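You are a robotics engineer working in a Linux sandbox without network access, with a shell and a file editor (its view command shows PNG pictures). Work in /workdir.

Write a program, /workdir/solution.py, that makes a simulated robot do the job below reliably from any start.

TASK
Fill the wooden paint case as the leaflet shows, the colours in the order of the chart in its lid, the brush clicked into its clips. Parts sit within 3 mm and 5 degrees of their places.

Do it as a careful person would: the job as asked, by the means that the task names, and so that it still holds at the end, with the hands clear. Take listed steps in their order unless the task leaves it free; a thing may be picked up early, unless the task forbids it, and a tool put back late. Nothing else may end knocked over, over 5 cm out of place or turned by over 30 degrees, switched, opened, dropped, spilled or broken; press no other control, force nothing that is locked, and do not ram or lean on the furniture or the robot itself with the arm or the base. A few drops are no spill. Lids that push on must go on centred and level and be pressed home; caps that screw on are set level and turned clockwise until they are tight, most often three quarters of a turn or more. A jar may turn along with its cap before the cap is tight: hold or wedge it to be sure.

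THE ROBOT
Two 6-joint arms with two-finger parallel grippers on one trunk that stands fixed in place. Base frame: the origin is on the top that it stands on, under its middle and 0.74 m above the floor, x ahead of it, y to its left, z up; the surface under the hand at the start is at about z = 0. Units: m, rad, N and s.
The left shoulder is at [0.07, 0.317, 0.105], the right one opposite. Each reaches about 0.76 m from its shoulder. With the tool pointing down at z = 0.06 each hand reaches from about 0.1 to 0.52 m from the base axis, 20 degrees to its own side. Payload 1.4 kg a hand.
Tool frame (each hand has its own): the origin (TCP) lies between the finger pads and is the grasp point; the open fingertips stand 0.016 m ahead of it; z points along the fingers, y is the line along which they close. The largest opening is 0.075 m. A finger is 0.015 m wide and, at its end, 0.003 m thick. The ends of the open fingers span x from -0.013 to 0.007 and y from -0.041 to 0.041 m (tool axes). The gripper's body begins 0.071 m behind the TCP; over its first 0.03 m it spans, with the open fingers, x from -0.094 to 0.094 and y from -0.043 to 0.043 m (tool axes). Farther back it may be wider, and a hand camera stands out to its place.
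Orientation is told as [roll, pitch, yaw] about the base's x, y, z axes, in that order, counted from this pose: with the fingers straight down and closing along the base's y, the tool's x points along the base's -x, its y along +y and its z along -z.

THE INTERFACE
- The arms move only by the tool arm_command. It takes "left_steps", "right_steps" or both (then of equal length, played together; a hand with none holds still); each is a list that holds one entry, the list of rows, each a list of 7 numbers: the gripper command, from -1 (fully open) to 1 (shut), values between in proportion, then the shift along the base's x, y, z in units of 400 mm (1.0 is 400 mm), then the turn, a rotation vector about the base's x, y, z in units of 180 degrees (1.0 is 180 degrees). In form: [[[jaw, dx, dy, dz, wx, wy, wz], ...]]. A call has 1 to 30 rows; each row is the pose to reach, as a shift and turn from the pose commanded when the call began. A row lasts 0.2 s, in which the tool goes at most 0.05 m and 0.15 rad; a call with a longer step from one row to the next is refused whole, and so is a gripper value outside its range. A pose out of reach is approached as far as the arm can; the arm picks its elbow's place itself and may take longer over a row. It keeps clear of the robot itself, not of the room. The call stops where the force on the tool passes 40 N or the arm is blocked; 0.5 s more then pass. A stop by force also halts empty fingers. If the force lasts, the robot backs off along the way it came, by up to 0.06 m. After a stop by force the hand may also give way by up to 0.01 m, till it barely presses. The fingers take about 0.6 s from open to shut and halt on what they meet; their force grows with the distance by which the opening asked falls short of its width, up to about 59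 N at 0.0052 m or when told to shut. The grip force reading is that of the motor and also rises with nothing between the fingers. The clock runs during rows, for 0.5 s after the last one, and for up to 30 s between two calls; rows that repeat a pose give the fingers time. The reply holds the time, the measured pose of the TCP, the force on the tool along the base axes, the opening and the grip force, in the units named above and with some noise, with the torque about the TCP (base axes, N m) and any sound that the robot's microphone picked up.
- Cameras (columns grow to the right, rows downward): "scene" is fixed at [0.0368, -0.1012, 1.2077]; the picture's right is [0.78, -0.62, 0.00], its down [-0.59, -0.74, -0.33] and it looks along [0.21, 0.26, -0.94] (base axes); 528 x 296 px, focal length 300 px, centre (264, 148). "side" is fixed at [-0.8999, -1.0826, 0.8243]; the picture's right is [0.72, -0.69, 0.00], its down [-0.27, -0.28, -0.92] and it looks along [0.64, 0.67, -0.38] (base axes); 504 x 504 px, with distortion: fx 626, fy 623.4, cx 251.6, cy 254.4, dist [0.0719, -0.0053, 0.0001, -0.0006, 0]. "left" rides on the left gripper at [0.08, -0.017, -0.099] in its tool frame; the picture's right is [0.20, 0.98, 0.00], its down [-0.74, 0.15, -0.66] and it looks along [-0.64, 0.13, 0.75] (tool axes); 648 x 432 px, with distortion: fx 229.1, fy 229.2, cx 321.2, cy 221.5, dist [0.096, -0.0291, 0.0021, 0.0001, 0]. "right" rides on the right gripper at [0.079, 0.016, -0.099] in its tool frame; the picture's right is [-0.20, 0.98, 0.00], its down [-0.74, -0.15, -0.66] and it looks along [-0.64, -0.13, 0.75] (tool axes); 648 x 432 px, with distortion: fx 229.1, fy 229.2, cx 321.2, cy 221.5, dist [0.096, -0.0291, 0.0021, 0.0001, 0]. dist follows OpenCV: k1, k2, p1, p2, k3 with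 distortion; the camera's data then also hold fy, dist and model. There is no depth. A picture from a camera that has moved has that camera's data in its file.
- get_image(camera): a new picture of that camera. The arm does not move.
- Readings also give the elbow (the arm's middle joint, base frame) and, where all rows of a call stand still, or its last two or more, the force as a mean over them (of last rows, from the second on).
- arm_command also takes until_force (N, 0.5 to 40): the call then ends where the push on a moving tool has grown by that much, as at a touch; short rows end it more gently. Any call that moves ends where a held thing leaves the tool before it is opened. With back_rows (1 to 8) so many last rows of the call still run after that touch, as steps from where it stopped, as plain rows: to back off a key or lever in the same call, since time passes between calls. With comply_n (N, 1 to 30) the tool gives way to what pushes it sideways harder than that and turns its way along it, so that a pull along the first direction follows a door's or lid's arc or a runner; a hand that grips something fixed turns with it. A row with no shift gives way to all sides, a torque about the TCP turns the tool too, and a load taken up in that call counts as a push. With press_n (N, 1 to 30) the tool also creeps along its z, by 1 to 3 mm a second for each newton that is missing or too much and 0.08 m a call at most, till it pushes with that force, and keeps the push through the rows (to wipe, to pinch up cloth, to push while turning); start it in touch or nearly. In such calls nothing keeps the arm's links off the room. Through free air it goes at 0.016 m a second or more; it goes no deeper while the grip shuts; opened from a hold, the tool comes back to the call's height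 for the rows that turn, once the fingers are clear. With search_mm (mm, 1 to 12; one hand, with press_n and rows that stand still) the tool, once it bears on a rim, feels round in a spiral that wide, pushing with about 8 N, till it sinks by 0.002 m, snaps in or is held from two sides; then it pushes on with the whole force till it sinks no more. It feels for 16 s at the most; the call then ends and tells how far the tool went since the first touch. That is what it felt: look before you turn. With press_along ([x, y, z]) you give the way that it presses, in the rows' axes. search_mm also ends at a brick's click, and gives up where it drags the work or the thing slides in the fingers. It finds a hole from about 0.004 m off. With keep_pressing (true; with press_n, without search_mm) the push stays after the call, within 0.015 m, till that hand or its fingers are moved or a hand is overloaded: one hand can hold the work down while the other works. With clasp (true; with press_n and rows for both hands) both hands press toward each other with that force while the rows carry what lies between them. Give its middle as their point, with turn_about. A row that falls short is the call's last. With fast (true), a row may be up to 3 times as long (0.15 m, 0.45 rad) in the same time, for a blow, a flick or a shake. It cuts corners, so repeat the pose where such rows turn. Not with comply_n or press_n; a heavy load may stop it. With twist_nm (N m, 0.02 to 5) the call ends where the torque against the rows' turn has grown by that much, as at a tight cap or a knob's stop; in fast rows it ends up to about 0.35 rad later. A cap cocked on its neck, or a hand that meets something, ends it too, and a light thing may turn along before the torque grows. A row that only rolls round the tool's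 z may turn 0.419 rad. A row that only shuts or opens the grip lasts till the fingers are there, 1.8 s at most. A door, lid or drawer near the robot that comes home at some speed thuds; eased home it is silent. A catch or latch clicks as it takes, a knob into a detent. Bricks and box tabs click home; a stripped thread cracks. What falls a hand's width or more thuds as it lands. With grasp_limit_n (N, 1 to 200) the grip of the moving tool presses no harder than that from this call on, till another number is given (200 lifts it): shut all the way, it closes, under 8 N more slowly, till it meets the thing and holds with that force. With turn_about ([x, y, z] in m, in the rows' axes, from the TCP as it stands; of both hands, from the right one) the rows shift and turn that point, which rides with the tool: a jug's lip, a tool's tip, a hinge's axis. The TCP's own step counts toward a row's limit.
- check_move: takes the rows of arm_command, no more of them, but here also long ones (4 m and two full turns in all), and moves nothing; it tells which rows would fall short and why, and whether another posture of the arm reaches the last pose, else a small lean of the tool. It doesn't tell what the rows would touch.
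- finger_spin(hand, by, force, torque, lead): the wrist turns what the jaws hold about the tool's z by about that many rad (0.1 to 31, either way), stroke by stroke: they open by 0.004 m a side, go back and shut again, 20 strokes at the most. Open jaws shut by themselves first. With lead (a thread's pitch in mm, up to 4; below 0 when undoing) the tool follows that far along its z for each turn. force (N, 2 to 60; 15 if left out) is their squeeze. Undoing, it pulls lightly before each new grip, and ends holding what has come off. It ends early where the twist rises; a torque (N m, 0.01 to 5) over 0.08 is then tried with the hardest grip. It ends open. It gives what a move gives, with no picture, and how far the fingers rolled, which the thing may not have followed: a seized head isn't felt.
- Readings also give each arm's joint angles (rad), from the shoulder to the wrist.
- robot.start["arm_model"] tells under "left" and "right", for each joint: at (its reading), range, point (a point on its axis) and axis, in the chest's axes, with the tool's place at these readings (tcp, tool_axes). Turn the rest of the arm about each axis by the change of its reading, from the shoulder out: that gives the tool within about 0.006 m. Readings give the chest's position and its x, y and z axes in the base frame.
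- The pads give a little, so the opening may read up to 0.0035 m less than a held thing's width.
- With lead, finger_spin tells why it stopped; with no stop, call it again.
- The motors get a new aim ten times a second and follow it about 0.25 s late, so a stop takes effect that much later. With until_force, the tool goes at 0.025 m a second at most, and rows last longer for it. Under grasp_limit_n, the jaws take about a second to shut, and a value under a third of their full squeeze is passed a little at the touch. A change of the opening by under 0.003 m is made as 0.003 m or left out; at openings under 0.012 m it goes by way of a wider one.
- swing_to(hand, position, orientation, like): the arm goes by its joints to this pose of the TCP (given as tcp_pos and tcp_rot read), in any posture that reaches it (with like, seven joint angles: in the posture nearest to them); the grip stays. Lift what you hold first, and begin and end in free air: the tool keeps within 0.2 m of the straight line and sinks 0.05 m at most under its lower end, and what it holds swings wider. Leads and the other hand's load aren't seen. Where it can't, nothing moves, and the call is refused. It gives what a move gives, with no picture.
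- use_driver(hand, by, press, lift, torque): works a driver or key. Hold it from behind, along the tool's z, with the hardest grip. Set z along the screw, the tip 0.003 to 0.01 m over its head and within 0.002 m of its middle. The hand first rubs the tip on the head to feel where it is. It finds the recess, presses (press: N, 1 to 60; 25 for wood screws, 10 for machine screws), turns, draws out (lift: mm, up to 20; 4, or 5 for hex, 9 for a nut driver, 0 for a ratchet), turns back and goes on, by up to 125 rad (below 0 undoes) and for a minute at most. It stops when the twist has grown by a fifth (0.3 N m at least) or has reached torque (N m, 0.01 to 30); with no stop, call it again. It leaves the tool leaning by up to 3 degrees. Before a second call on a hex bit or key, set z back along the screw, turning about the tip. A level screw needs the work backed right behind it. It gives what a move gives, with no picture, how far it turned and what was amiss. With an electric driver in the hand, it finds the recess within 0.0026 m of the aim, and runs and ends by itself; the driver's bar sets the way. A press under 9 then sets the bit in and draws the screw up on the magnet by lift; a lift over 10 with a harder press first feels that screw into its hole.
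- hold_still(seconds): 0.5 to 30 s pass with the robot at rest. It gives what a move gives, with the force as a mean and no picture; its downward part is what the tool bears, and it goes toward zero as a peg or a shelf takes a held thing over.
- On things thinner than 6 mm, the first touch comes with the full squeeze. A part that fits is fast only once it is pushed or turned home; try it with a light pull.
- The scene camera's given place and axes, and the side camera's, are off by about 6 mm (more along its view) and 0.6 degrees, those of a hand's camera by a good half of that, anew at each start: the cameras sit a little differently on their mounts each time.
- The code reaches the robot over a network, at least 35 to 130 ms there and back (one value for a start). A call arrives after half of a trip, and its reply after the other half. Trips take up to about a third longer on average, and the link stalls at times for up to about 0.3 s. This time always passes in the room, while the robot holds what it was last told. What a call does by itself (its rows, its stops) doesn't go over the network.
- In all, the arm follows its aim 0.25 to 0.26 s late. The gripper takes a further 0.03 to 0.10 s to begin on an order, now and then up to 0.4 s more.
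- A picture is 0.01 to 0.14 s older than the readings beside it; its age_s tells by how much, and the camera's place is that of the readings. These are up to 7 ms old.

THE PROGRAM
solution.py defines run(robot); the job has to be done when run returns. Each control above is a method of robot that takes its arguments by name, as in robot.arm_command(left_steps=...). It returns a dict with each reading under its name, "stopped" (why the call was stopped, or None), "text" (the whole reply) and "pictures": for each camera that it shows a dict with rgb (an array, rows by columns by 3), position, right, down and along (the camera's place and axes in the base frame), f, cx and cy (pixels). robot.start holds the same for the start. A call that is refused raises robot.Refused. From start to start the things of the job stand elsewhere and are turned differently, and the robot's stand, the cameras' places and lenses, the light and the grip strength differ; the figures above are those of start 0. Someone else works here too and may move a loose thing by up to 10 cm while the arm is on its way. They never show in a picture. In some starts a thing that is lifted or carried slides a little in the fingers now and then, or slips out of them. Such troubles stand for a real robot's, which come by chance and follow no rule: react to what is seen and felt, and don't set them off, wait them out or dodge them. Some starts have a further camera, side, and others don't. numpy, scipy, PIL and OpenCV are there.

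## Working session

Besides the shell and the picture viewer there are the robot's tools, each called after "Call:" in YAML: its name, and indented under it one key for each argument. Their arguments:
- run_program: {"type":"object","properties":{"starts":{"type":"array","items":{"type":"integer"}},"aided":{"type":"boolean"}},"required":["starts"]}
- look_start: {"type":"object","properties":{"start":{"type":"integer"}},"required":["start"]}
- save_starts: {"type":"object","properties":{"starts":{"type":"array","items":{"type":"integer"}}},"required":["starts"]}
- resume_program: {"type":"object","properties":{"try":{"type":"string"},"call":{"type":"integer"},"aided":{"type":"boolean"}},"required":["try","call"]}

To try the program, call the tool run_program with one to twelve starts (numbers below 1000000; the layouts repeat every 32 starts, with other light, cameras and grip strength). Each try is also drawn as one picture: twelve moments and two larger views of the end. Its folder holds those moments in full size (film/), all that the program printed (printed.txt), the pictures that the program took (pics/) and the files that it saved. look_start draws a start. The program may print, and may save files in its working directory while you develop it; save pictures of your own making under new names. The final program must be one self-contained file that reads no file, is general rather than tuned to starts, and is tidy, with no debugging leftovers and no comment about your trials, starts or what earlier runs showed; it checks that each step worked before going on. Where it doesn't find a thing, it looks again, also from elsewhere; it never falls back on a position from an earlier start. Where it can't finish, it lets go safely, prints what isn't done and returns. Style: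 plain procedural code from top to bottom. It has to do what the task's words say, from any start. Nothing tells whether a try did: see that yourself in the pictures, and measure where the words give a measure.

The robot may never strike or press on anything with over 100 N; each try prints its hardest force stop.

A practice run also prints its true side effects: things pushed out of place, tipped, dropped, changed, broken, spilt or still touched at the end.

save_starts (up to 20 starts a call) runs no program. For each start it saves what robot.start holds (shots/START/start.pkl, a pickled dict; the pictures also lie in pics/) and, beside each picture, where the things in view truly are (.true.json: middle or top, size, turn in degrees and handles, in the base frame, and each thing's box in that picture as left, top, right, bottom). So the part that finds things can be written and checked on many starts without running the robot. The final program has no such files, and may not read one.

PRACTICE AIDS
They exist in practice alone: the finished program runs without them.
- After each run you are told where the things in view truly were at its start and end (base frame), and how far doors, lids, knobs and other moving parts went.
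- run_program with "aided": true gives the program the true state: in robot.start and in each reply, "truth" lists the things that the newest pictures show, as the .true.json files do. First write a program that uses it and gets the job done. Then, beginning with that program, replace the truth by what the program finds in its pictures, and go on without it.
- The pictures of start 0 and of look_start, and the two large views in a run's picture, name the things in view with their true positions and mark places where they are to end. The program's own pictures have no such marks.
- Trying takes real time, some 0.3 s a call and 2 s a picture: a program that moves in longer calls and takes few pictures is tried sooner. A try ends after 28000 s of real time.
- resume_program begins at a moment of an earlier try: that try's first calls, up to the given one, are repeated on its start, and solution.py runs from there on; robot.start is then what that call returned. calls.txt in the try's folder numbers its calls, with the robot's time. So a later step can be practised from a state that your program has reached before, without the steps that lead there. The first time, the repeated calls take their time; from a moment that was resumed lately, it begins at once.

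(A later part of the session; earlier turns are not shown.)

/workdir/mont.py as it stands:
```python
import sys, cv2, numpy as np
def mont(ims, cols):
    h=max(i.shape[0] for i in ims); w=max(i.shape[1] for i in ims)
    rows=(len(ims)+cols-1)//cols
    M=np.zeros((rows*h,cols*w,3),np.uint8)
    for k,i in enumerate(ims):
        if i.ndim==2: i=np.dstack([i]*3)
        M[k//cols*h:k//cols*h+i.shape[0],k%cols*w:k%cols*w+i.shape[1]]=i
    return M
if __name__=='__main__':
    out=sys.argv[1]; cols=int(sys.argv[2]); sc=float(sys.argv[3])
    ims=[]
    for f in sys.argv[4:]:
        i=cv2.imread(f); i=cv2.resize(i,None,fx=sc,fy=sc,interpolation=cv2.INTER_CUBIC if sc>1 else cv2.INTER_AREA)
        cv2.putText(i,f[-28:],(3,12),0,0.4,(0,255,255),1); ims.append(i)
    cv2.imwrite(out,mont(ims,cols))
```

View /workdir/v/a.png

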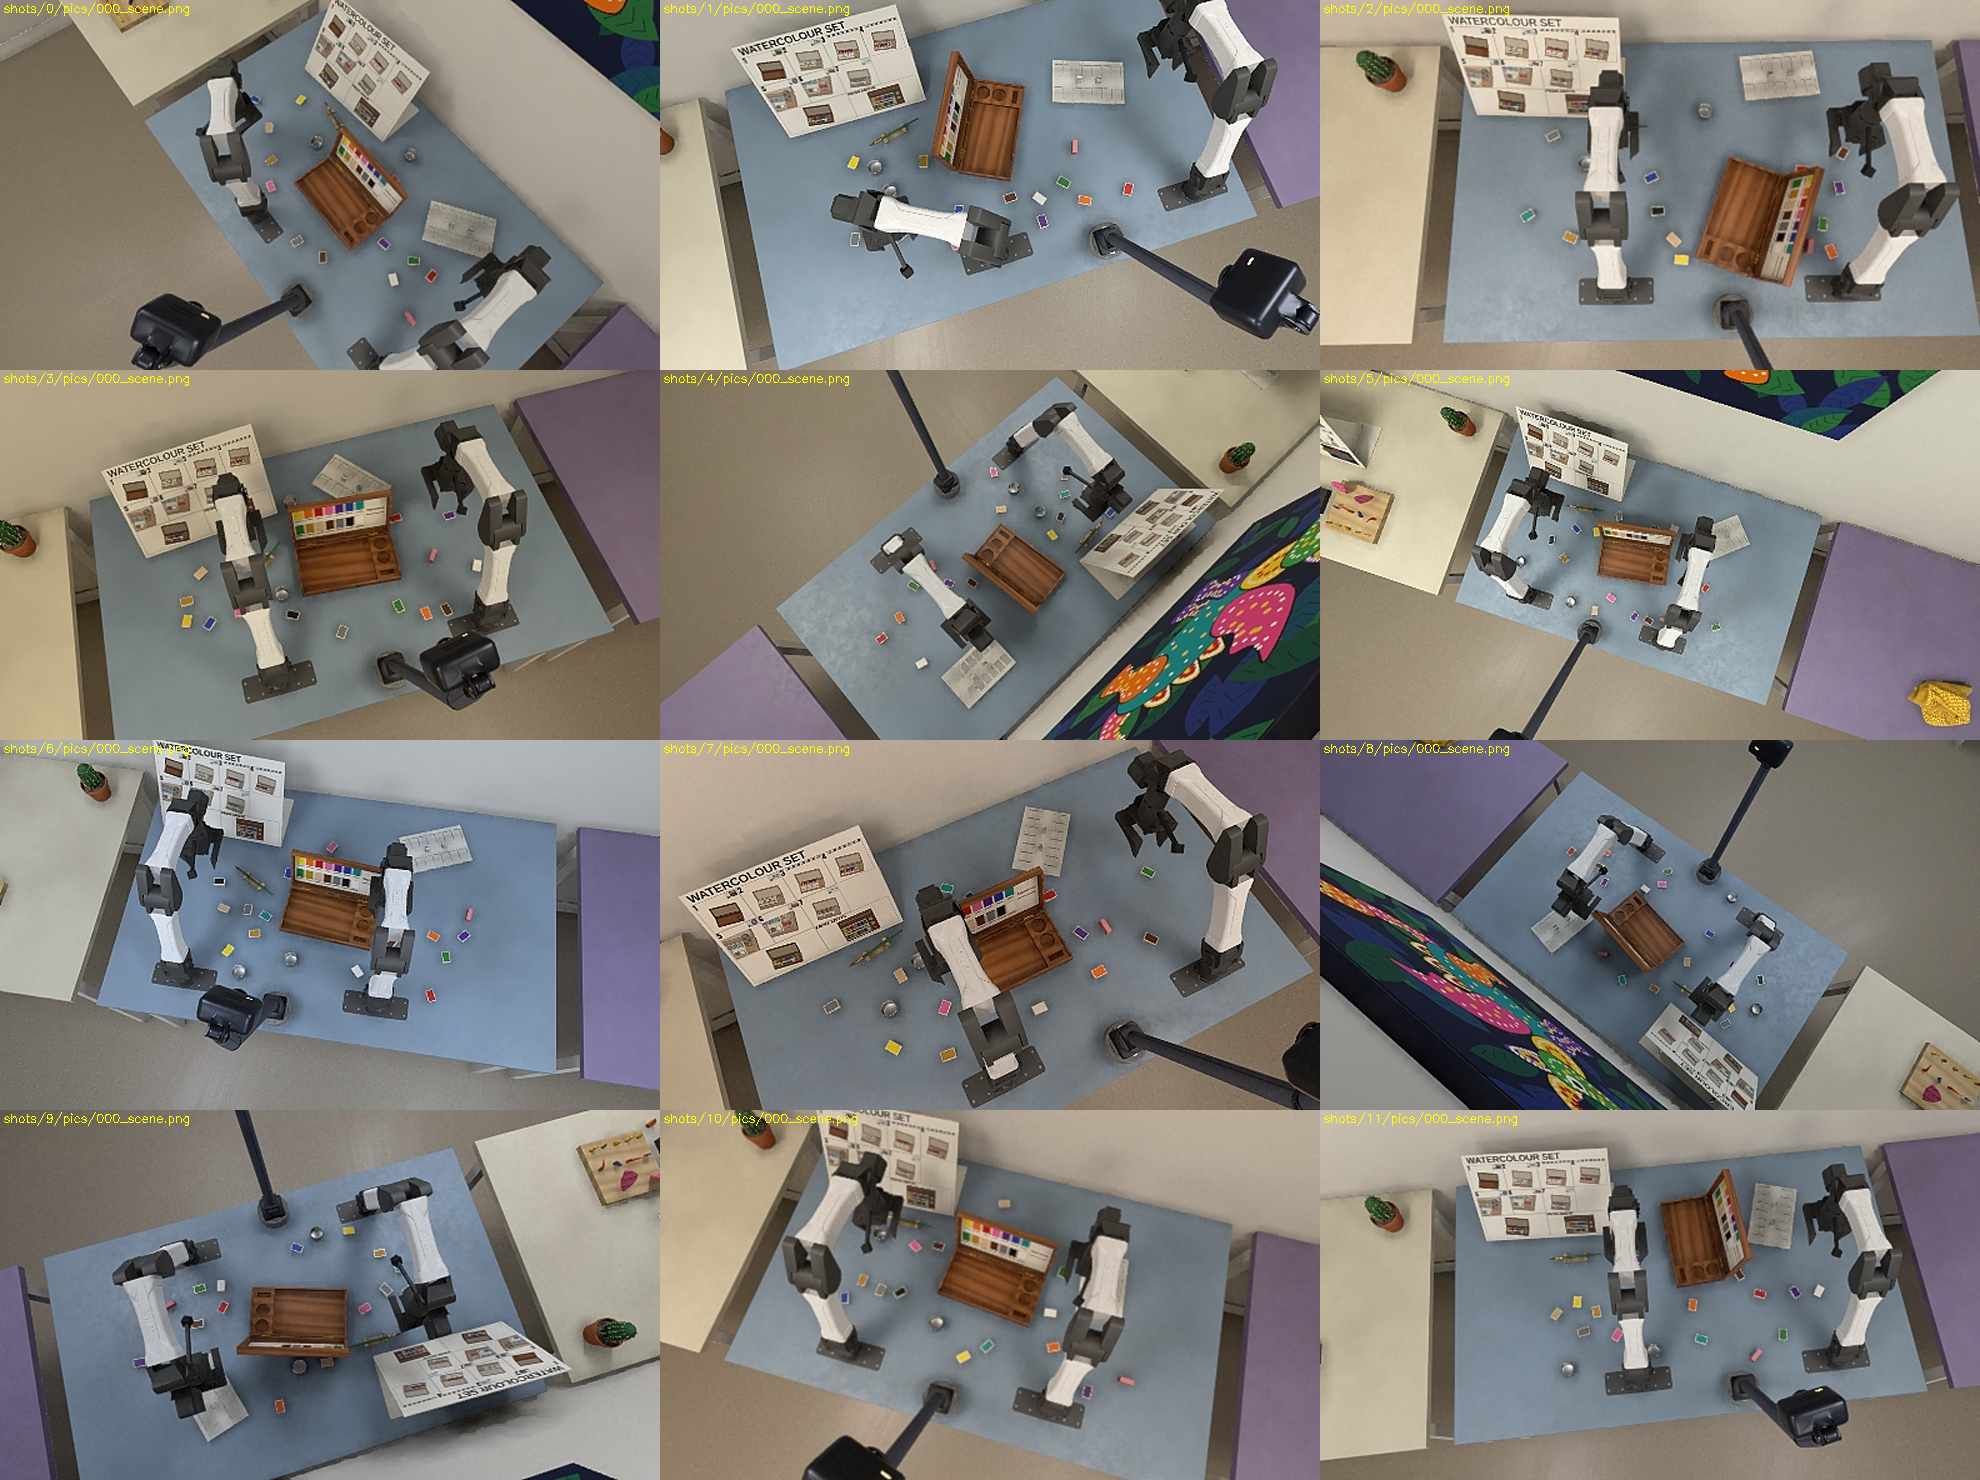

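View /workdir/v/b.png

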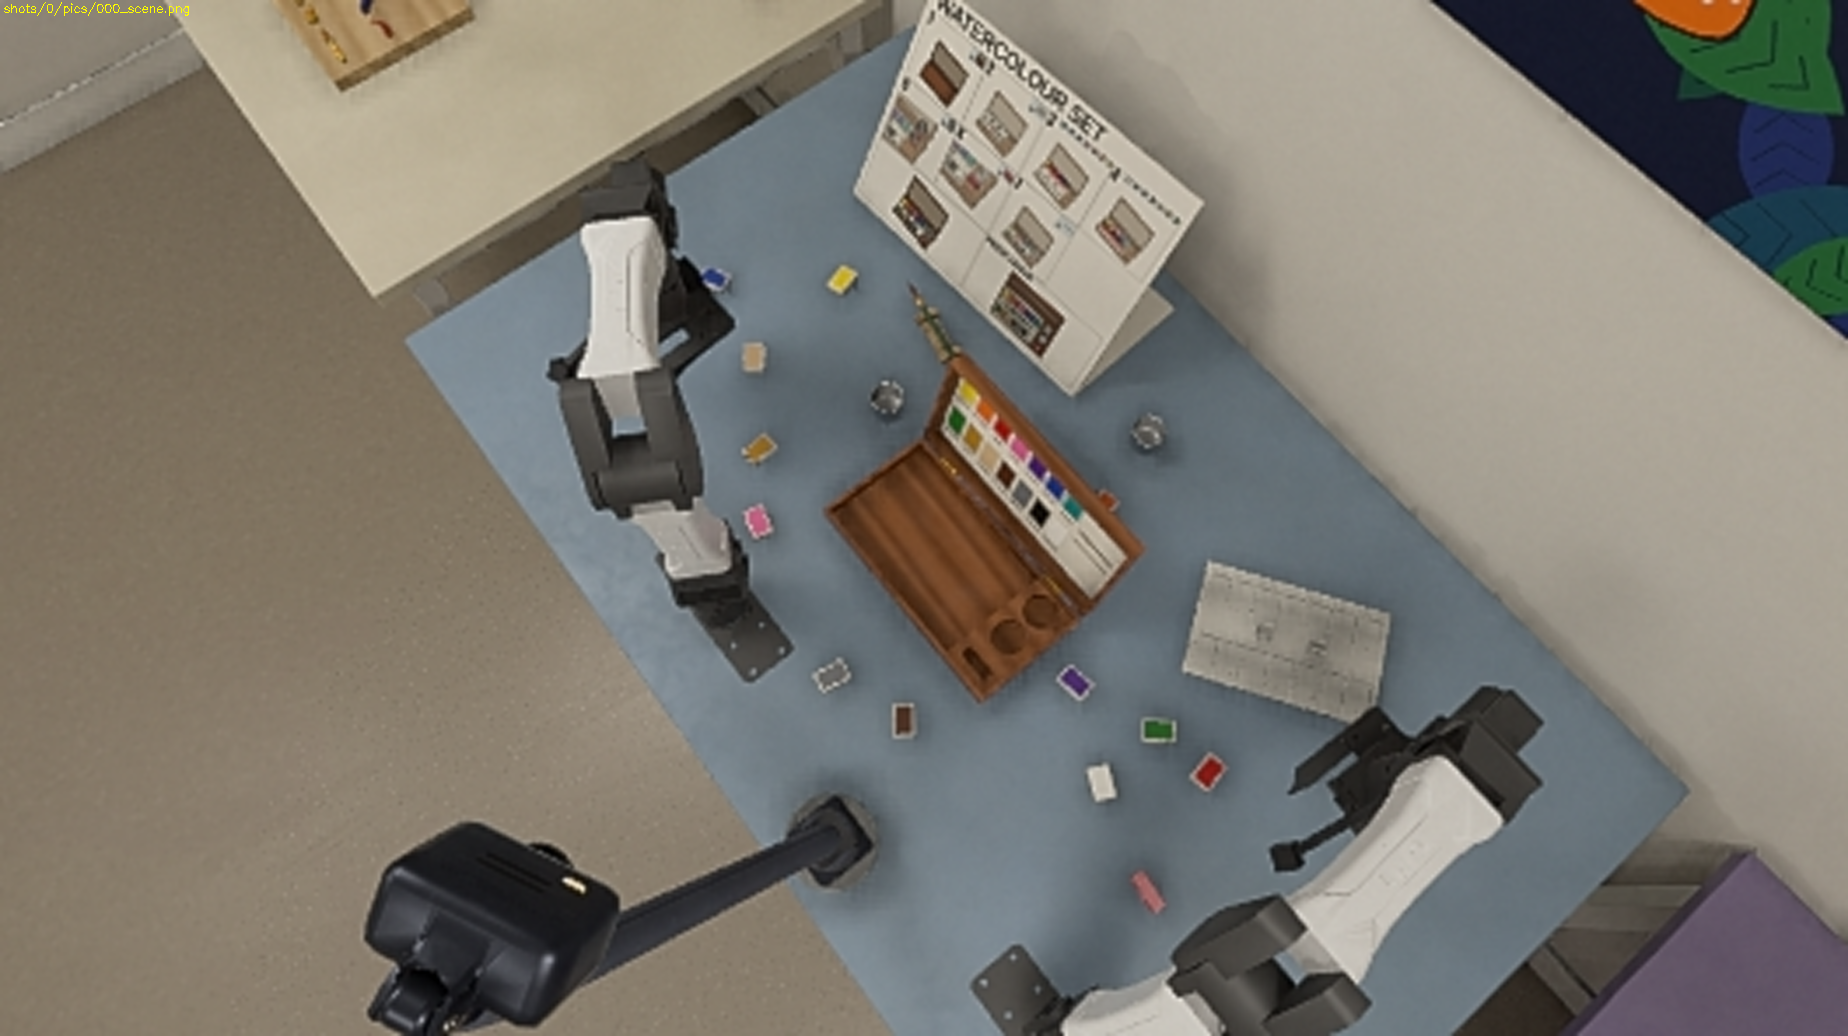

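```bash
cd /workdir; python3 mont.py v/a.png 4 0.75 shots/{2,3,5,6,7,9,10,11,12,13,14,15}/pics/000_left.png; python3 - <<'E'
import pickle,numpy as np
for s in range(32):
    d=pickle.load(open(f'shots/{s}/start.pkl','rb'))
    p=d['pictures']
    print(s,list(p), d['left_tcp_pos'],d['left_tcp_rot'],d['right_tcp_pos'],d['right_tcp_rot'],p['scene']['rgb'].shape,p['scene']['f'],p['scene']['position'],p['left']['rgb'].shape,p['left']['f'], d['chest position'])
E
```

```text
0 ['scene', 'right', 'left', 'side'] [0.1591, 0.5411, 0.1387] [0.012, 0.003, 0.002] [0.3977, -0.2967, 0.121] [0.005, 0.028, 0.002] (296, 528, 3) 299.6 [ 0.0368 -0.1012  1.2077] (432, 648, 3) 229.1 [-0.0001, 0.0001, 0.1051]
1 ['scene', 'right', 'left', 'side'] [0.1595, 0.5343, 0.1297] [0.007, -0.005, 0.0] [0.3984, -0.2977, 0.1204] [-0.002, 0.03, -0.005] (296, 528, 3) 343.0 [-0.0081  0.342   1.2248] (432, 648, 3) 229.1 [-0.0002, 0.0, 0.1049]
2 ['scene', 'right', 'left', 'side'] [0.3974, 0.2973, 0.112] [-0.002, 0.021, 0.0] [0.398, -0.2968, 0.1187] [0.002, 0.03, 0.0] (296, 528, 3) 343.8 [0.0976 0.2122 1.1695] (432, 648, 3) 229.1 [-0.0, 0.0001, 0.1051]
3 ['scene', 'right', 'left', 'side'] [0.3988, 0.2965, 0.1165] [-0.005, 0.018, 0.0] [0.3973, -0.2966, 0.1213] [0.003, 0.03, 0.002] (296, 528, 3) 406.6 [-0.2199  0.2322  1.4024] (432, 648, 3) 229.1 [0.0001, -0.0, 0.105]
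4 ['scene', 'right', 'left', 'side'] [0.3945, 0.2969, 0.1126] [-0.003, 0.035, 0.0] [0.3984, -0.2972, 0.1189] [0.003, 0.028, 0.0] (296, 528, 3) 345.1 [ 0.5859 -0.3339  1.5259] (432, 648, 3) 229.1 [0.0, 0.0001, 0.1049]
5 ['scene', 'right', 'left', 'side'] [0.3962, 0.297, 0.1114] [-0.004, 0.026, 0.0] [0.3977, -0.2967, 0.1193] [0.005, 0.03, 0.0] (296, 528, 3) 233.3 [ 0.3236 -0.1601  1.2593] (432, 648, 3) 229.1 [0.0, 0.0003, 0.1051]
6 ['scene', 'right', 'left', 'side'] [0.3964, 0.2971, 0.1187] [-0.004, 0.028, 0.0] [0.3063, -0.2975, 0.1254] [0.002, 0.025, -0.002] (296, 528, 3) 406.6 [-0.242  -0.2023  1.5471] (432, 648, 3) 229.1 [0.0001, 0.0001, 0.105]
7 ['scene', 'right', 'left', 'side'] [0.3051, 0.2974, 0.1273] [-0.003, 0.019, 0.002] [0.3981, -0.2971, 0.1193] [0.002, 0.028, 0.002] (296, 528, 3) 362.3 [7.0000e-04 3.4730e-01 1.1487e+00] (432, 648, 3) 229.1 [-0.0001, 0.0001, 0.1053]
8 ['scene', 'right', 'left', 'side'] [0.399, 0.2977, 0.117] [0.0, 0.018, 0.002] [0.3989, -0.2995, 0.1251] [-0.002, 0.012, -0.005] (296, 528, 3) 308.7 [0.6453 0.1651 1.5362] (432, 648, 3) 229.1 [0.0, 0.0, 0.1051]
9 ['scene', 'right', 'left', 'side'] [0.3965, 0.2969, 0.114] [-0.005, 0.026, -0.002] [0.3975, -0.2969, 0.1211] [0.002, 0.026, 0.002] (296, 528, 3) 304.6 [0.5241 0.017  1.1978] (432, 648, 3) 229.1 [-0.0001, 0.0, 0.1051]
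10 ['scene', 'right', 'left', 'side'] [0.3988, 0.297, 0.1187] [-0.003, 0.016, 0.0] [0.3973, -0.2973, 0.1214] [0.003, 0.03, 0.0] (296, 528, 3) 312.9 [ 0.0048 -0.1454  1.154 ] (432, 648, 3) 229.1 [0.0, -0.0001, 0.105]
11 ['scene', 'right', 'left', 'side'] [0.3975, 0.2971, 0.1114] [-0.002, 0.022, 0.0] [0.3974, -0.2966, 0.1209] [0.003, 0.032, 0.0] (296, 528, 3) 406.6 [-0.1626  0.2773  1.5325] (432, 648, 3) 229.1 [-0.0001, 0.0001, 0.1049]
12 ['scene', 'right', 'left', 'side'] [0.3972, 0.2982, 0.1195] [-0.002, 0.017, 0.003] [0.3967, -0.297, 0.1121] [0.003, 0.024, 0.0] (296, 528, 3) 406.6 [-0.1404  0.3509  1.5454] (432, 648, 3) 229.1 [0.0, 0.0, 0.1049]
13 ['scene', 'right', 'left', 'side'] [0.3974, 0.2969, 0.1126] [-0.004, 0.021, 0.0] [0.3975, -0.2969, 0.1198] [0.002, 0.03, 0.002] (296, 528, 3) 334.1 [0.1444 0.1891 1.2161] (432, 648, 3) 229.1 [0.0001, -0.0, 0.1049]
14 ['scene', 'right', 'left', 'side'] [0.3079, 0.2973, 0.1195] [-0.004, 0.007, 0.0] [0.397, -0.2971, 0.124] [0.004, 0.03, -0.002] (296, 528, 3) 406.6 [-0.0987  0.0751  1.5933] (432, 648, 3) 229.1 [0.0, -0.0001, 0.1051]
15 ['scene', 'right', 'left', 'side'] [0.3943, 0.2969, 0.1159] [-0.004, 0.035, -0.002] [0.3955, -0.2971, 0.1228] [0.002, 0.037, -0.002] (296, 528, 3) 327.1 [0.6347 0.4798 1.5718] (432, 648, 3) 229.1 [-0.0, 0.0, 0.105]
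16 ['scene', 'right', 'left', 'side'] [0.3977, 0.2967, 0.12] [-0.004, 0.019, 0.0] [0.3986, -0.2964, 0.124] [0.007, 0.021, 0.0] (296, 528, 3) 309.6 [ 0.0115 -0.0943  1.2474] (432, 648, 3) 229.1 [-0.0002, 0.0001, 0.1051]
17 ['scene', 'right', 'left', 'side'] [0.198, 0.6195, 0.125] [0.01, -0.005, 0.002] [0.3979, -0.2969, 0.1208] [0.004, 0.028, 0.002] (296, 528, 3) 405.6 [0.2988 0.3617 1.273 ] (432, 648, 3) 229.1 [-0.0, 0.0001, 0.1051]
18 ['scene', 'right', 'left', 'side'] [0.397, 0.297, 0.1182] [-0.003, 0.023, 0.0] [0.2135, -0.5162, 0.1238] [-0.011, 0.002, -0.002] (296, 528, 3) 288.0 [0.0259 0.0477 1.1576] (432, 648, 3) 229.1 [-0.0002, 0.0002, 0.105]
19 ['scene', 'right', 'left', 'side'] [0.3987, 0.297, 0.1146] [-0.003, 0.017, 0.0] [0.3972, -0.2969, 0.1214] [0.003, 0.031, 0.0] (296, 528, 3) 406.6 [-0.2344  0.4145  1.5182] (432, 648, 3) 229.1 [-0.0001, -0.0001, 0.1048]
20 ['scene', 'right', 'left', 'side'] [0.3961, 0.297, 0.119] [-0.003, 0.028, 0.0] [0.3982, -0.2969, 0.126] [0.007, 0.015, -0.002] (296, 528, 3) 304.3 [ 0.0526 -0.2492  1.1805] (432, 648, 3) 229.1 [-0.0001, -0.0001, 0.1049]
21 ['scene', 'right', 'left', 'side'] [0.3984, 0.297, 0.1162] [-0.002, 0.017, 0.0] [0.3983, -0.2975, 0.1232] [0.002, 0.018, 0.002] (296, 528, 3) 353.7 [ 0.4238 -0.565   1.4914] (432, 648, 3) 229.1 [0.0, 0.0002, 0.1049]
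22 ['scene', 'right', 'left', 'side'] [0.396, 0.2967, 0.1128] [-0.005, 0.028, -0.002] [0.3979, -0.2973, 0.1198] [0.002, 0.03, 0.0] (296, 528, 3) 258.6 [ 0.2899 -0.2689  1.2099] (432, 648, 3) 229.1 [0.0, -0.0002, 0.1051]
23 ['scene', 'right', 'left', 'side'] [0.3973, 0.2967, 0.1044] [-0.005, 0.021, -0.002] [0.3066, -0.2971, 0.1253] [0.003, 0.023, 0.003] (296, 528, 3) 324.6 [ 0.5697 -0.5816  1.5375] (432, 648, 3) 229.1 [-0.0001, 0.0001, 0.1048]
24 ['scene', 'right', 'left', 'side'] [0.1869, 0.6275, 0.1201] [0.032, -0.005, 0.004] [0.388, -0.2207, 0.1211] [-0.004, 0.03, 0.0] (296, 528, 3) 406.6 [0.2578 0.9068 1.5545] (432, 648, 3) 229.1 [-0.0001, 0.0002, 0.1049]
25 ['scene', 'right', 'left', 'side'] [0.3978, 0.2974, 0.1119] [-0.002, 0.021, 0.0] [0.3973, -0.2971, 0.1211] [0.003, 0.032, 0.0] (296, 528, 3) 204.4 [-0.0818 -0.0011  0.6332] (432, 648, 3) 229.1 [-0.0001, 0.0001, 0.1049]
26 ['scene', 'right', 'left', 'side'] [0.3984, 0.2973, 0.1221] [-0.002, 0.019, 0.002] [0.3991, -0.2973, 0.1271] [0.002, 0.019, 0.0] (296, 528, 3) 336.7 [-0.0467  0.5579  1.1706] (432, 648, 3) 229.1 [0.0001, 0.0, 0.105]
27 ['scene', 'right', 'left', 'side'] [0.1871, 0.5267, 0.1241] [0.016, -0.007, 0.0] [0.3994, -0.297, 0.1264] [0.002, 0.017, -0.002] (296, 528, 3) 265.3 [0.2725 0.4054 1.2461] (432, 648, 3) 229.1 [-0.0001, -0.0, 0.105]
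28 ['scene', 'right', 'left', 'side'] [0.3945, 0.2968, 0.1142] [-0.004, 0.035, 0.0] [0.3973, -0.2973, 0.1211] [0.0, 0.031, 0.0] (296, 528, 3) 256.4 [ 0.4585 -0.2581  1.2363] (432, 648, 3) 229.1 [0.0, 0.0002, 0.1049]
29 ['scene', 'right', 'left', 'side'] [0.3786, 0.4072, 0.1242] [-0.008, 0.018, 0.002] [0.396, -0.2968, 0.1178] [0.003, 0.026, 0.002] (296, 528, 3) 363.0 [-0.0161  0.2205  1.1798] (432, 648, 3) 229.1 [0.0001, 0.0001, 0.1051]
30 ['scene', 'right', 'left', 'side'] [0.3877, 0.2206, 0.1252] [0.0, 0.023, 0.0] [0.3982, -0.2976, 0.1207] [0.002, 0.028, -0.007] (296, 528, 3) 406.6 [-0.1791  0.1137  1.5787] (432, 648, 3) 229.1 [0.0001, 0.0, 0.1051]
31 ['scene', 'right', 'left', 'side'] [0.3983, 0.2965, 0.1141] [-0.005, 0.017, -0.002] [0.3966, -0.297, 0.1222] [0.004, 0.033, -0.001] (296, 528, 3) 357.8 [ 0.5916 -0.4199  1.4841] (432, 648, 3) 229.1 [-0.0001, -0.0001, 0.1049]
```

View /workdir/v/a.png

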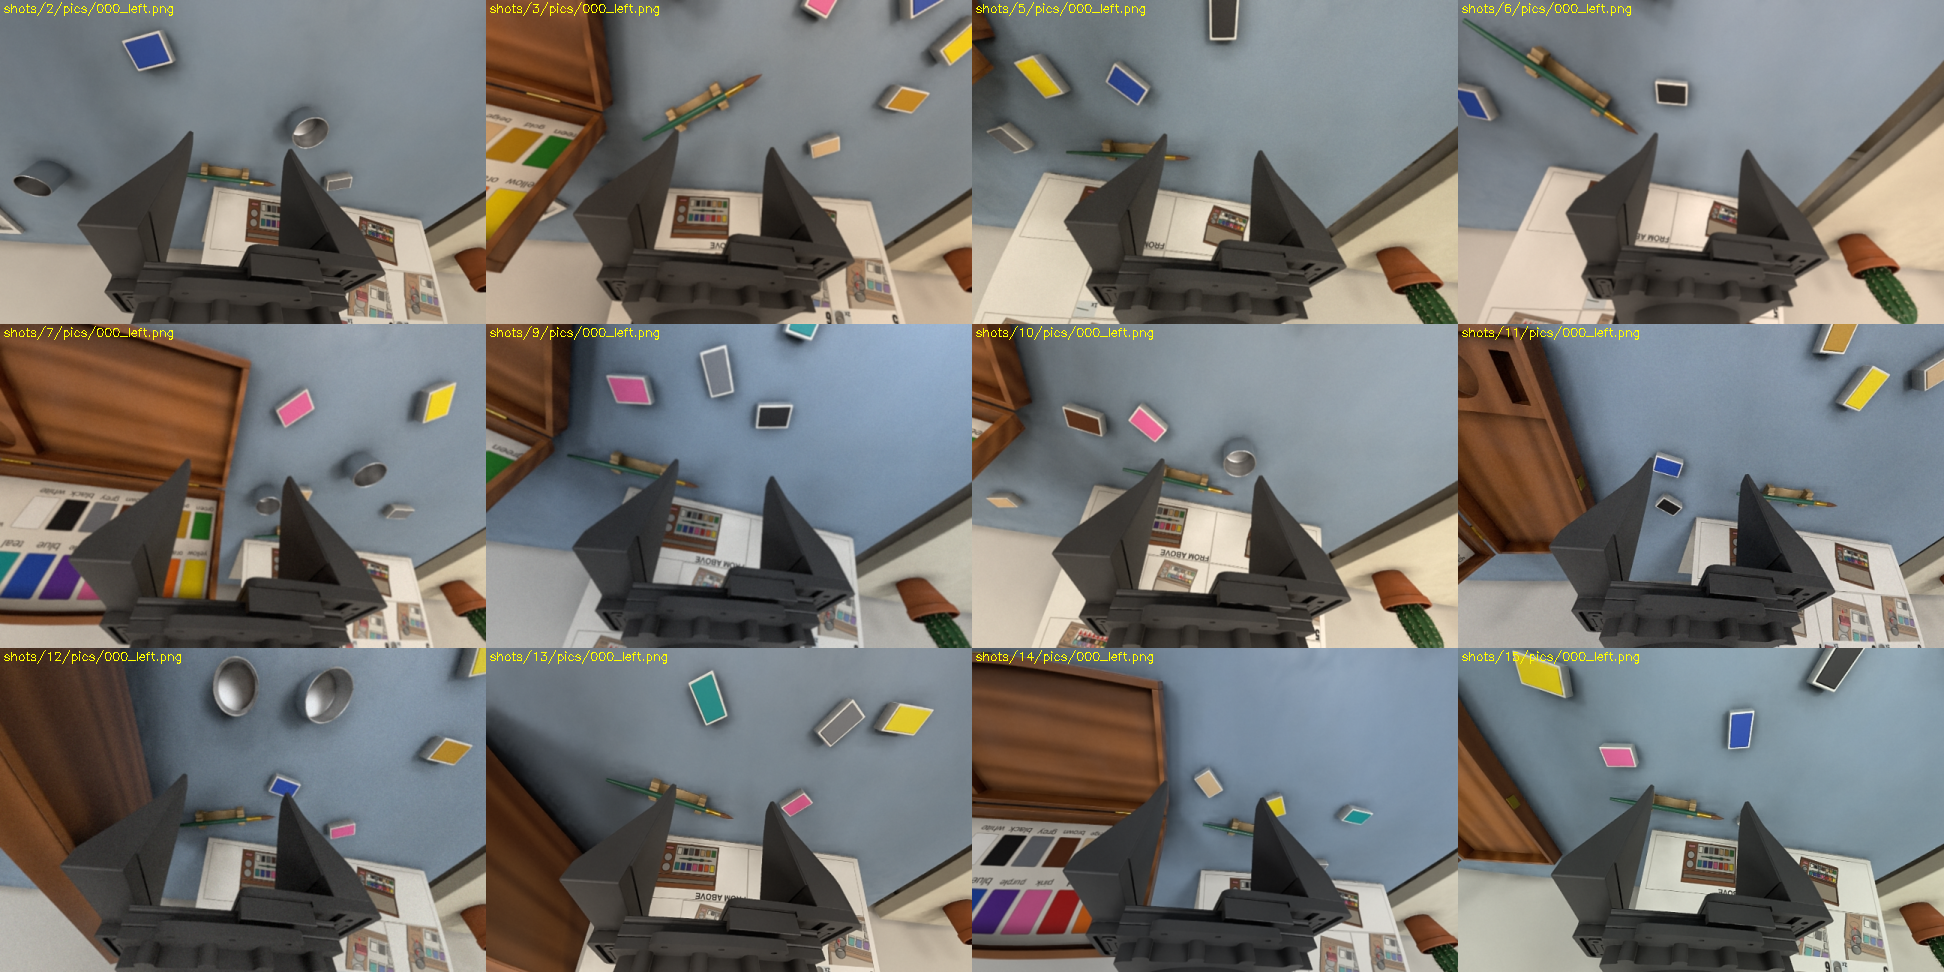

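Call:
look_start:
  start: 25

```text
clock: 0.0
left_tcp_pos: [0.3978, 0.2974, 0.1119]
left_tcp_rot: [-0.002, 0.021, 0.0]
left_contact_force: [-0.8, 0.2, 0.0]
left_ft_torque: [-0.01, 0.02, 0.02]
left_grip_width: 0.0749
left_grip_force: 0.0
left_joint angles: [0.007, 0.45, 0.0, 1.326, 1.384, 1.569, 0.007]
left_elbow: [0.1951, 0.2991, 0.343]
right_tcp_pos: [0.3973, -0.2971, 0.1211]
right_tcp_rot: [0.003, 0.032, 0.0]
right_contact_force: [0.2, -0.1, -0.7]
right_ft_torque: [0.0, 0.02, -0.01]
right_grip_width: 0.0749
right_grip_force: 0.1
right_joint angles: [0.007, 0.461, 0.0, 1.278, 1.435, 1.567, 0.005]
right_elbow: [0.197, -0.2988, 0.342]
chest position: [-0.0001, 0.0001, 0.1049]
chest axes: [[1.0, 0.0, 0.0], [0.0, 1.0, 0.0], [0.0, 0.0, 1.0]]
head pan, tilt: [-0.014, 0.915]
pictures: runs/003_start25/pics/000_scene.png, runs/003_start25/pics/000_right.png, runs/003_start25/pics/000_left.png, runs/003_start25/pics/000_side.png
```

```bash
cd /workdir; python3 mont.py v/a.png 2 1.5 runs/003_start25/pics/000_{scene,side,left,right}.png; ls runs runs/*
```

```text
runs:
003_start25

runs/003_start25:
pics
```

View /workdir/v/a.png

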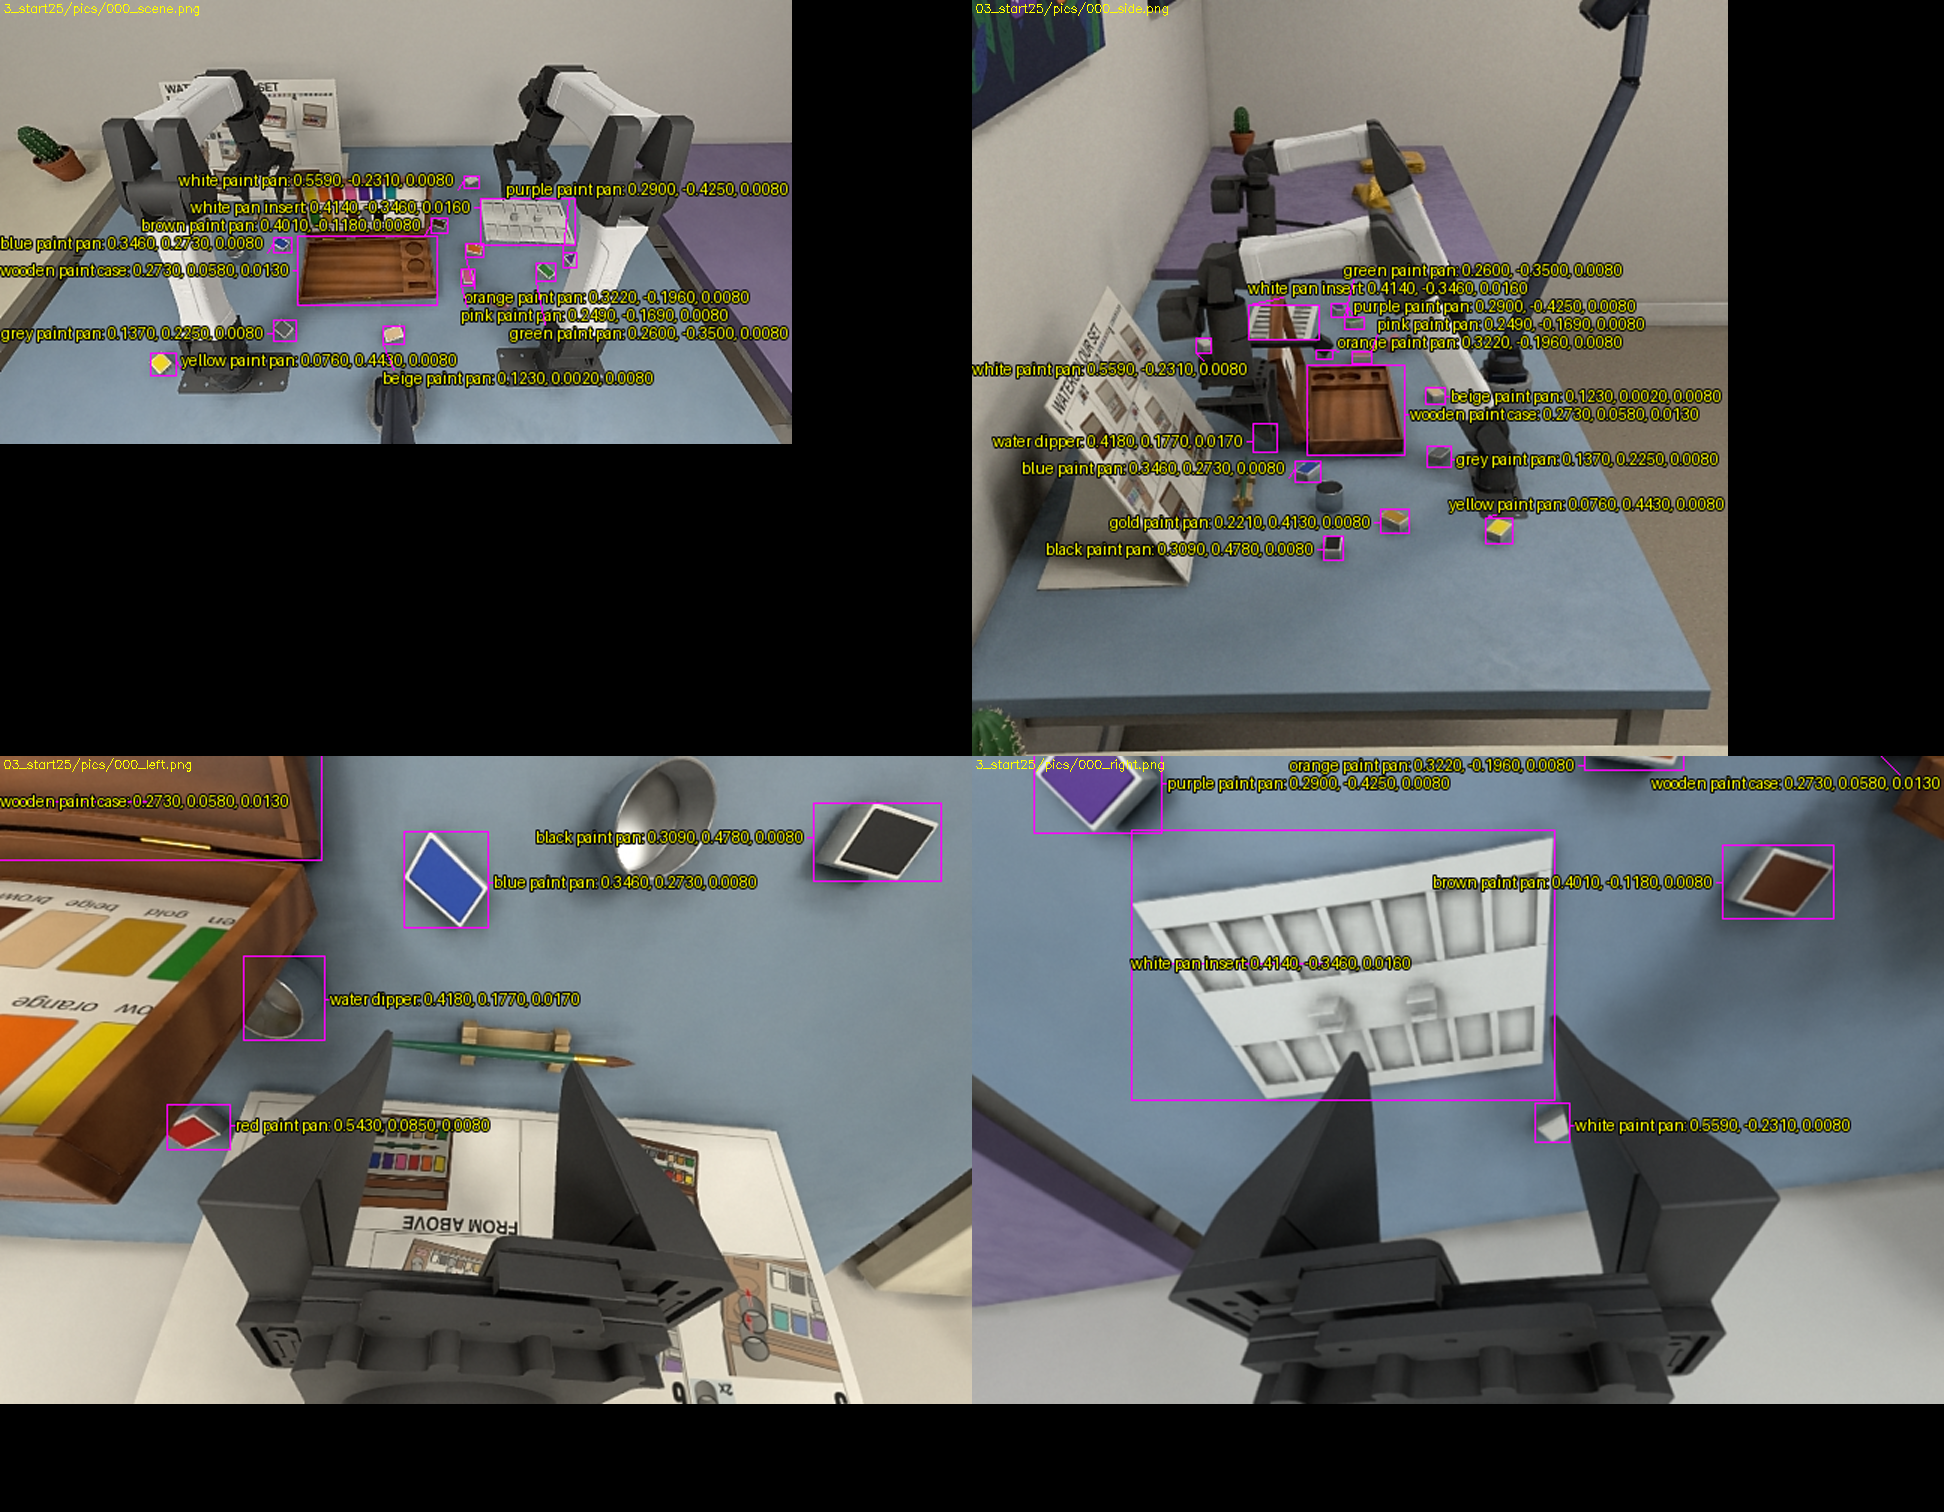

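```bash
cd /workdir
cat > kin.py <<'E'
import numpy as np, cv2, pickle
from scipy.spatial.transform import Rotation as Rot
R0=np.diag([-1.,1,-1])
def rpy2R(r): return Rot.from_euler('xyz',r).as_matrix()@R0
def R2rpy(R): return Rot.from_matrix(R@R0.T).as_euler('xyz')
def fk(m,q):
    R=np.eye(3);t=np.zeros(3);P=[];A=[]
    for a,p,ax,qq in zip(m['at'],m['point'],m['axis'],q):
        p=np.array(p);ax=np.array(ax)
        P.append(R@p+t);A.append(R@ax)
        if not ax.any(): continue
        r=Rot.from_rotvec(ax/np.linalg.norm(ax)*(qq-a)).as_matrix()
        t=t+R@(p-r@p);R=R@r
    c=np.array([0,0,.105])
    return R@np.array(m['tcp'])+t+c,R@np.array(m['tool_axes']).T,np.array(P)+c,np.array(A)
def ray(p,u,v):
    K=np.array([[p['f'],0,p['cx']],[0,p.get('fy',p['f']),p['cy']],[0,0,1]])
    x=cv2.undistortPoints(np.array([[[u,v]]],float),K,np.array(p.get('dist',[0]*5),float))[0,0]
    return x[0]*np.array(p['right'])+x[1]*np.array(p['down'])+np.array(p['along'])
def onz(p,u,v,z):
    d=ray(p,u,v);o=np.array(p['position']);return o+d*(z-o[2])/d[2]
E
python3 - <<'E'
from kin import *
np.set_printoptions(precision=4,suppress=True)
d=pickle.load(open('shots/2/start.pkl','rb'))
for h in('left','right'):
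    m=d['arm_model'][h]
    for q in([0,0,0,np.pi/2,np.pi/2,np.pi/2,0],):
        p,R,P,A=fk(m,q);print(h,p,R,P,A,sep='\n')
p=d['pictures']['scene']
print(onz(p,113.6,92,0),onz(p,244,90,0))
for z in (.2,.25,.3):print(onz(p,103,12,z),onz(p,239,14,z))
d=pickle.load(open('shots/25/start.pkl','rb'));print([k for k in d])
E
```

```text
left
[0.281  0.2999 0.1887]
[[-1.      0.0001  0.0001]
 [ 0.      1.      0.    ]
 [-0.0001  0.     -1.    ]]
[[0.06   0.3    0.0641]
 [0.08   0.3    0.105 ]
 [0.08   0.3    0.105 ]
 [0.08   0.3    0.369 ]
 [0.3249 0.2999 0.4291]
 [0.3645 0.2999 0.355 ]
 [0.325  0.3    0.3197]]
[[ 0.      0.     -1.    ]
 [ 0.0001  1.      0.    ]
 [ 0.      0.      0.    ]
 [ 0.0001  1.     -0.    ]
 [ 0.0001  1.     -0.    ]
 [ 1.0001 -0.0001  0.    ]
 [-0.0001 -0.      1.    ]]
right
[ 0.281  -0.3     0.1887]
[[-1.     -0.0001 -0.    ]
 [-0.0001  1.      0.0001]
 [ 0.      0.     -1.    ]]
[[ 0.06   -0.3     0.0641]
 [ 0.08   -0.2999  0.105 ]
 [ 0.08   -0.2999  0.105 ]
 [ 0.08   -0.2999  0.369 ]
 [ 0.325  -0.3     0.429 ]
 [ 0.3646 -0.3     0.355 ]
 [ 0.325  -0.3     0.3197]]
[[ 0.      0.      1.    ]
 [ 0.      1.      0.    ]
 [ 0.      0.      0.    ]
 [ 0.      1.     -0.    ]
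 [ 0.      1.      0.    ]
 [-1.      0.      0.    ]
 [-0.      0.0001 -1.    ]]
[0.565  0.7467 0.    ] [0.5647 0.2765 0.    ]
[0.7534 0.7088 0.2   ] [0.7391 0.2801 0.2   ]
[0.7196 0.6832 0.25  ] [0.706  0.2766 0.25  ]
[0.6858 0.6576 0.3   ] [0.673  0.2731 0.3   ]
['stopped', 'text', 'clock', 'left_tcp_pos', 'left_tcp_rot', 'left_contact_force', 'left_ft_torque', 'left_grip_width', 'left_grip_force', 'left_joint angles', 'left_elbow', 'right_tcp_pos', 'right_tcp_rot', 'right_contact_force', 'right_ft_torque', 'right_grip_width', 'right_grip_force', 'right_joint angles', 'right_elbow', 'chest position', 'chest axes', 'head pan, tilt', 'pictures', 'arm_model']
```

```bash
cd /workdir; cat > base.py <<'E'
import numpy as np, cv2, pickle, time
from scipy.spatial.transform import Rotation as Rot
np.set_printoptions(precision=4,suppress=True,linewidth=160)
R0=np.diag([-1.,1,-1])
SIDE={'left':1.,'right':-1.}
def rv(v): return cv2.Rodrigues(np.asarray(v,float))[0]
def lg(R): return Rot.from_matrix(R).as_rotvec()
def Rx(a): return rv([a,0,0])
def Ry(a): return rv([0,a,0])
def Rz(a): return rv([0,0,a])
def pose(R,p):
    T=np.eye(4);T[:3,:3]=R;T[:3,3]=p;return T
def rpy2R(r): return Rot.from_euler('xyz',r).as_matrix()@R0
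def R2rpy(R): return Rot.from_matrix(R@R0.T).as_euler('xyz')
def read_pose(r,h): return pose(rpy2R(r[h+'_tcp_rot']),r[h+'_tcp_pos'])
# q: yaw, shoulder, elbow, wrist pitch, wrist side, roll  (in the right arm's signs)
def read_q(r,h):
    q=np.array(r[h+'_joint angles'])[[0,1,3,4,5,6]];q[4]-=np.pi/2
    if h=='left': q*=[-1,1,1,1,-1,-1]
    return q
LO=np.array([-2.58,-1.535,0.035,-1.535,-1.535,-2.059]);HI=np.array([2.58,2.059,3.054,1.535,1.535,2.059])
def fk(h,q):
    R=Rz(q[0]);p=np.array([.06,.3*SIDE[h],.105])+R@[.02,0,0]
    R=R@Ry(q[1]);p=p+R@[0,0,.264]
    R=R@Ry(q[2]-np.pi/2);p=p+R@[.245,0,.06]
    R=R@Ry(q[3]-np.pi/2);p=p+R@[0,0,-.074]
    R=R@Rx(-q[4])@Rz(-q[5]);p=p+R@[-.044,0,-.1663]
    return pose(R@R0,p)
def ik(h,T):
    R=T[:3,:3]@R0;w=T[:3,3]-R@[-.044,0,-.1663]-[.06,.3*SIDE[h],.105]
    q0=np.arctan2(w[1],w[0]);M=Rz(-q0)@R
    a,b,c=Rot.from_matrix(M).as_euler('YXZ')
    v=Rz(-q0)@w-Ry(a)@[0,0,-.074]-[.02,0,0]
    L2=np.hypot(.245,.06);d=np.hypot(v[0],v[2]);cs=(d*d-.264**2-L2**2)/(2*.264*L2)
    if abs(cs)>1: return None
    e=np.arccos(cs);q1=np.arctan2(v[0],v[2])-np.arctan2(L2*np.sin(e),.264+L2*np.cos(e))
    q2=e+np.arctan2(.06,.245)
    q=np.array([q0,q1,q2,a+np.pi-q1-q2,-b,-c])
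    return q
def ok(q,m=0.02): return q is not None and (q>LO+m).all() and (q<HI-m).all()
E
python3 - <<'E'
from base import *
import kin
d=pickle.load(open('shots/2/start.pkl','rb'))
rng=np.random.default_rng(0)
for h in('left','right'):
    print(fk(h,read_q(d,h))-read_pose(d,h))
    for i in range(3):
        q=np.array([0,.4,1.4,1,0,0])+rng.uniform(-.7,.7,6)
        qq=q*([-1,1,1,1,-1,-1] if h=='left' else 1);qq[4]+=np.pi/2;qq=np.insert(qq,2,0)
        p,R,_,_=kin.fk(d['arm_model'][h],qq);T=fk(h,q)
        print(np.abs(p-T[:3,3]).max(),np.abs(R-T[:3,:3]).max(),ik(h,T)-q)
# leaflet views
n=np.array([-np.cos(.52),0,np.sin(.52)]);up=np.array([np.sin(.52),0,np.cos(.52)])
for y in(.36,.48,.60):
  for s in(.22,.14,.06):
    c=np.array([.565,y,0])+up*s
    R=Ry(-np.radians(42))@R0
    look=R@np.array([-np.sin(.33),0,np.cos(.33)])
    cam=c-look*.17
    T=pose(R,cam-R@[.08,-.017,-.099]);q=ik('left',T);print(T[:3,3],(T[:3,3]-c)@n,q,ok(q))
E
```

```text
[[ 0.0001  0.     -0.0024 -0.0003]
 [-0.      0.      0.0003  0.0005]
 [ 0.0024  0.0003  0.0001 -0.0003]
 [ 0.      0.      0.      0.    ]]
0.00010769445561020774 7.922321601105953e-05 [ 0. -0.  0.  0.  0. -0.]
5.8326786738227554e-05 7.368056430578918e-05 [-0.  0. -0. -0.  0.  0.]
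0.00011771389671122456 4.815379171307921e-05 [ 0.  0. -0.  0. -0. -0.]
[[ 0.0001  0.0001 -0.0024 -0.0001]
 [ 0.     -0.      0.0016  0.0001]
 [ 0.0024  0.0016  0.0001 -0.0004]
 [ 0.      0.      0.      0.    ]]
3.616120165705894e-05 9.75702880214313e-05 [-0.  0.  0. -0. -0.  0.]
5.2283378952494575e-05 0.00010026635010002005 [ 0. -0.  0.  0. -0.  0.]
4.317318866409181e-05 7.068159106962679e-05 [ 0. -0.  0. -0.  0.  0.]
[0.6515 0.377  0.2535] 0.05094836214839867 None False
[0.6117 0.377  0.1841] 0.050948362148398575 [0.1613 0.7207 0.7293 0.9651 0.1077 0.1204] True
[0.572  0.377  0.1147] 0.050948362148398575 [0.1758 0.4695 1.4104 0.5365 0.1173 0.1313] True
[0.6515 0.497  0.2535] 0.05094836214839867 None False
[0.6117 0.497  0.1841] 0.050948362148398575 None False
[0.572  0.497  0.1147] 0.050948362148398575 [0.4266 0.637  1.1434 0.6746 0.2806 0.3258] True
[0.6515 0.617  0.2535] 0.05094836214839867 None False
[0.6117 0.617  0.1841] 0.050948362148398575 None False
[0.572  0.617  0.1147] 0.050948362148398575 None False
```

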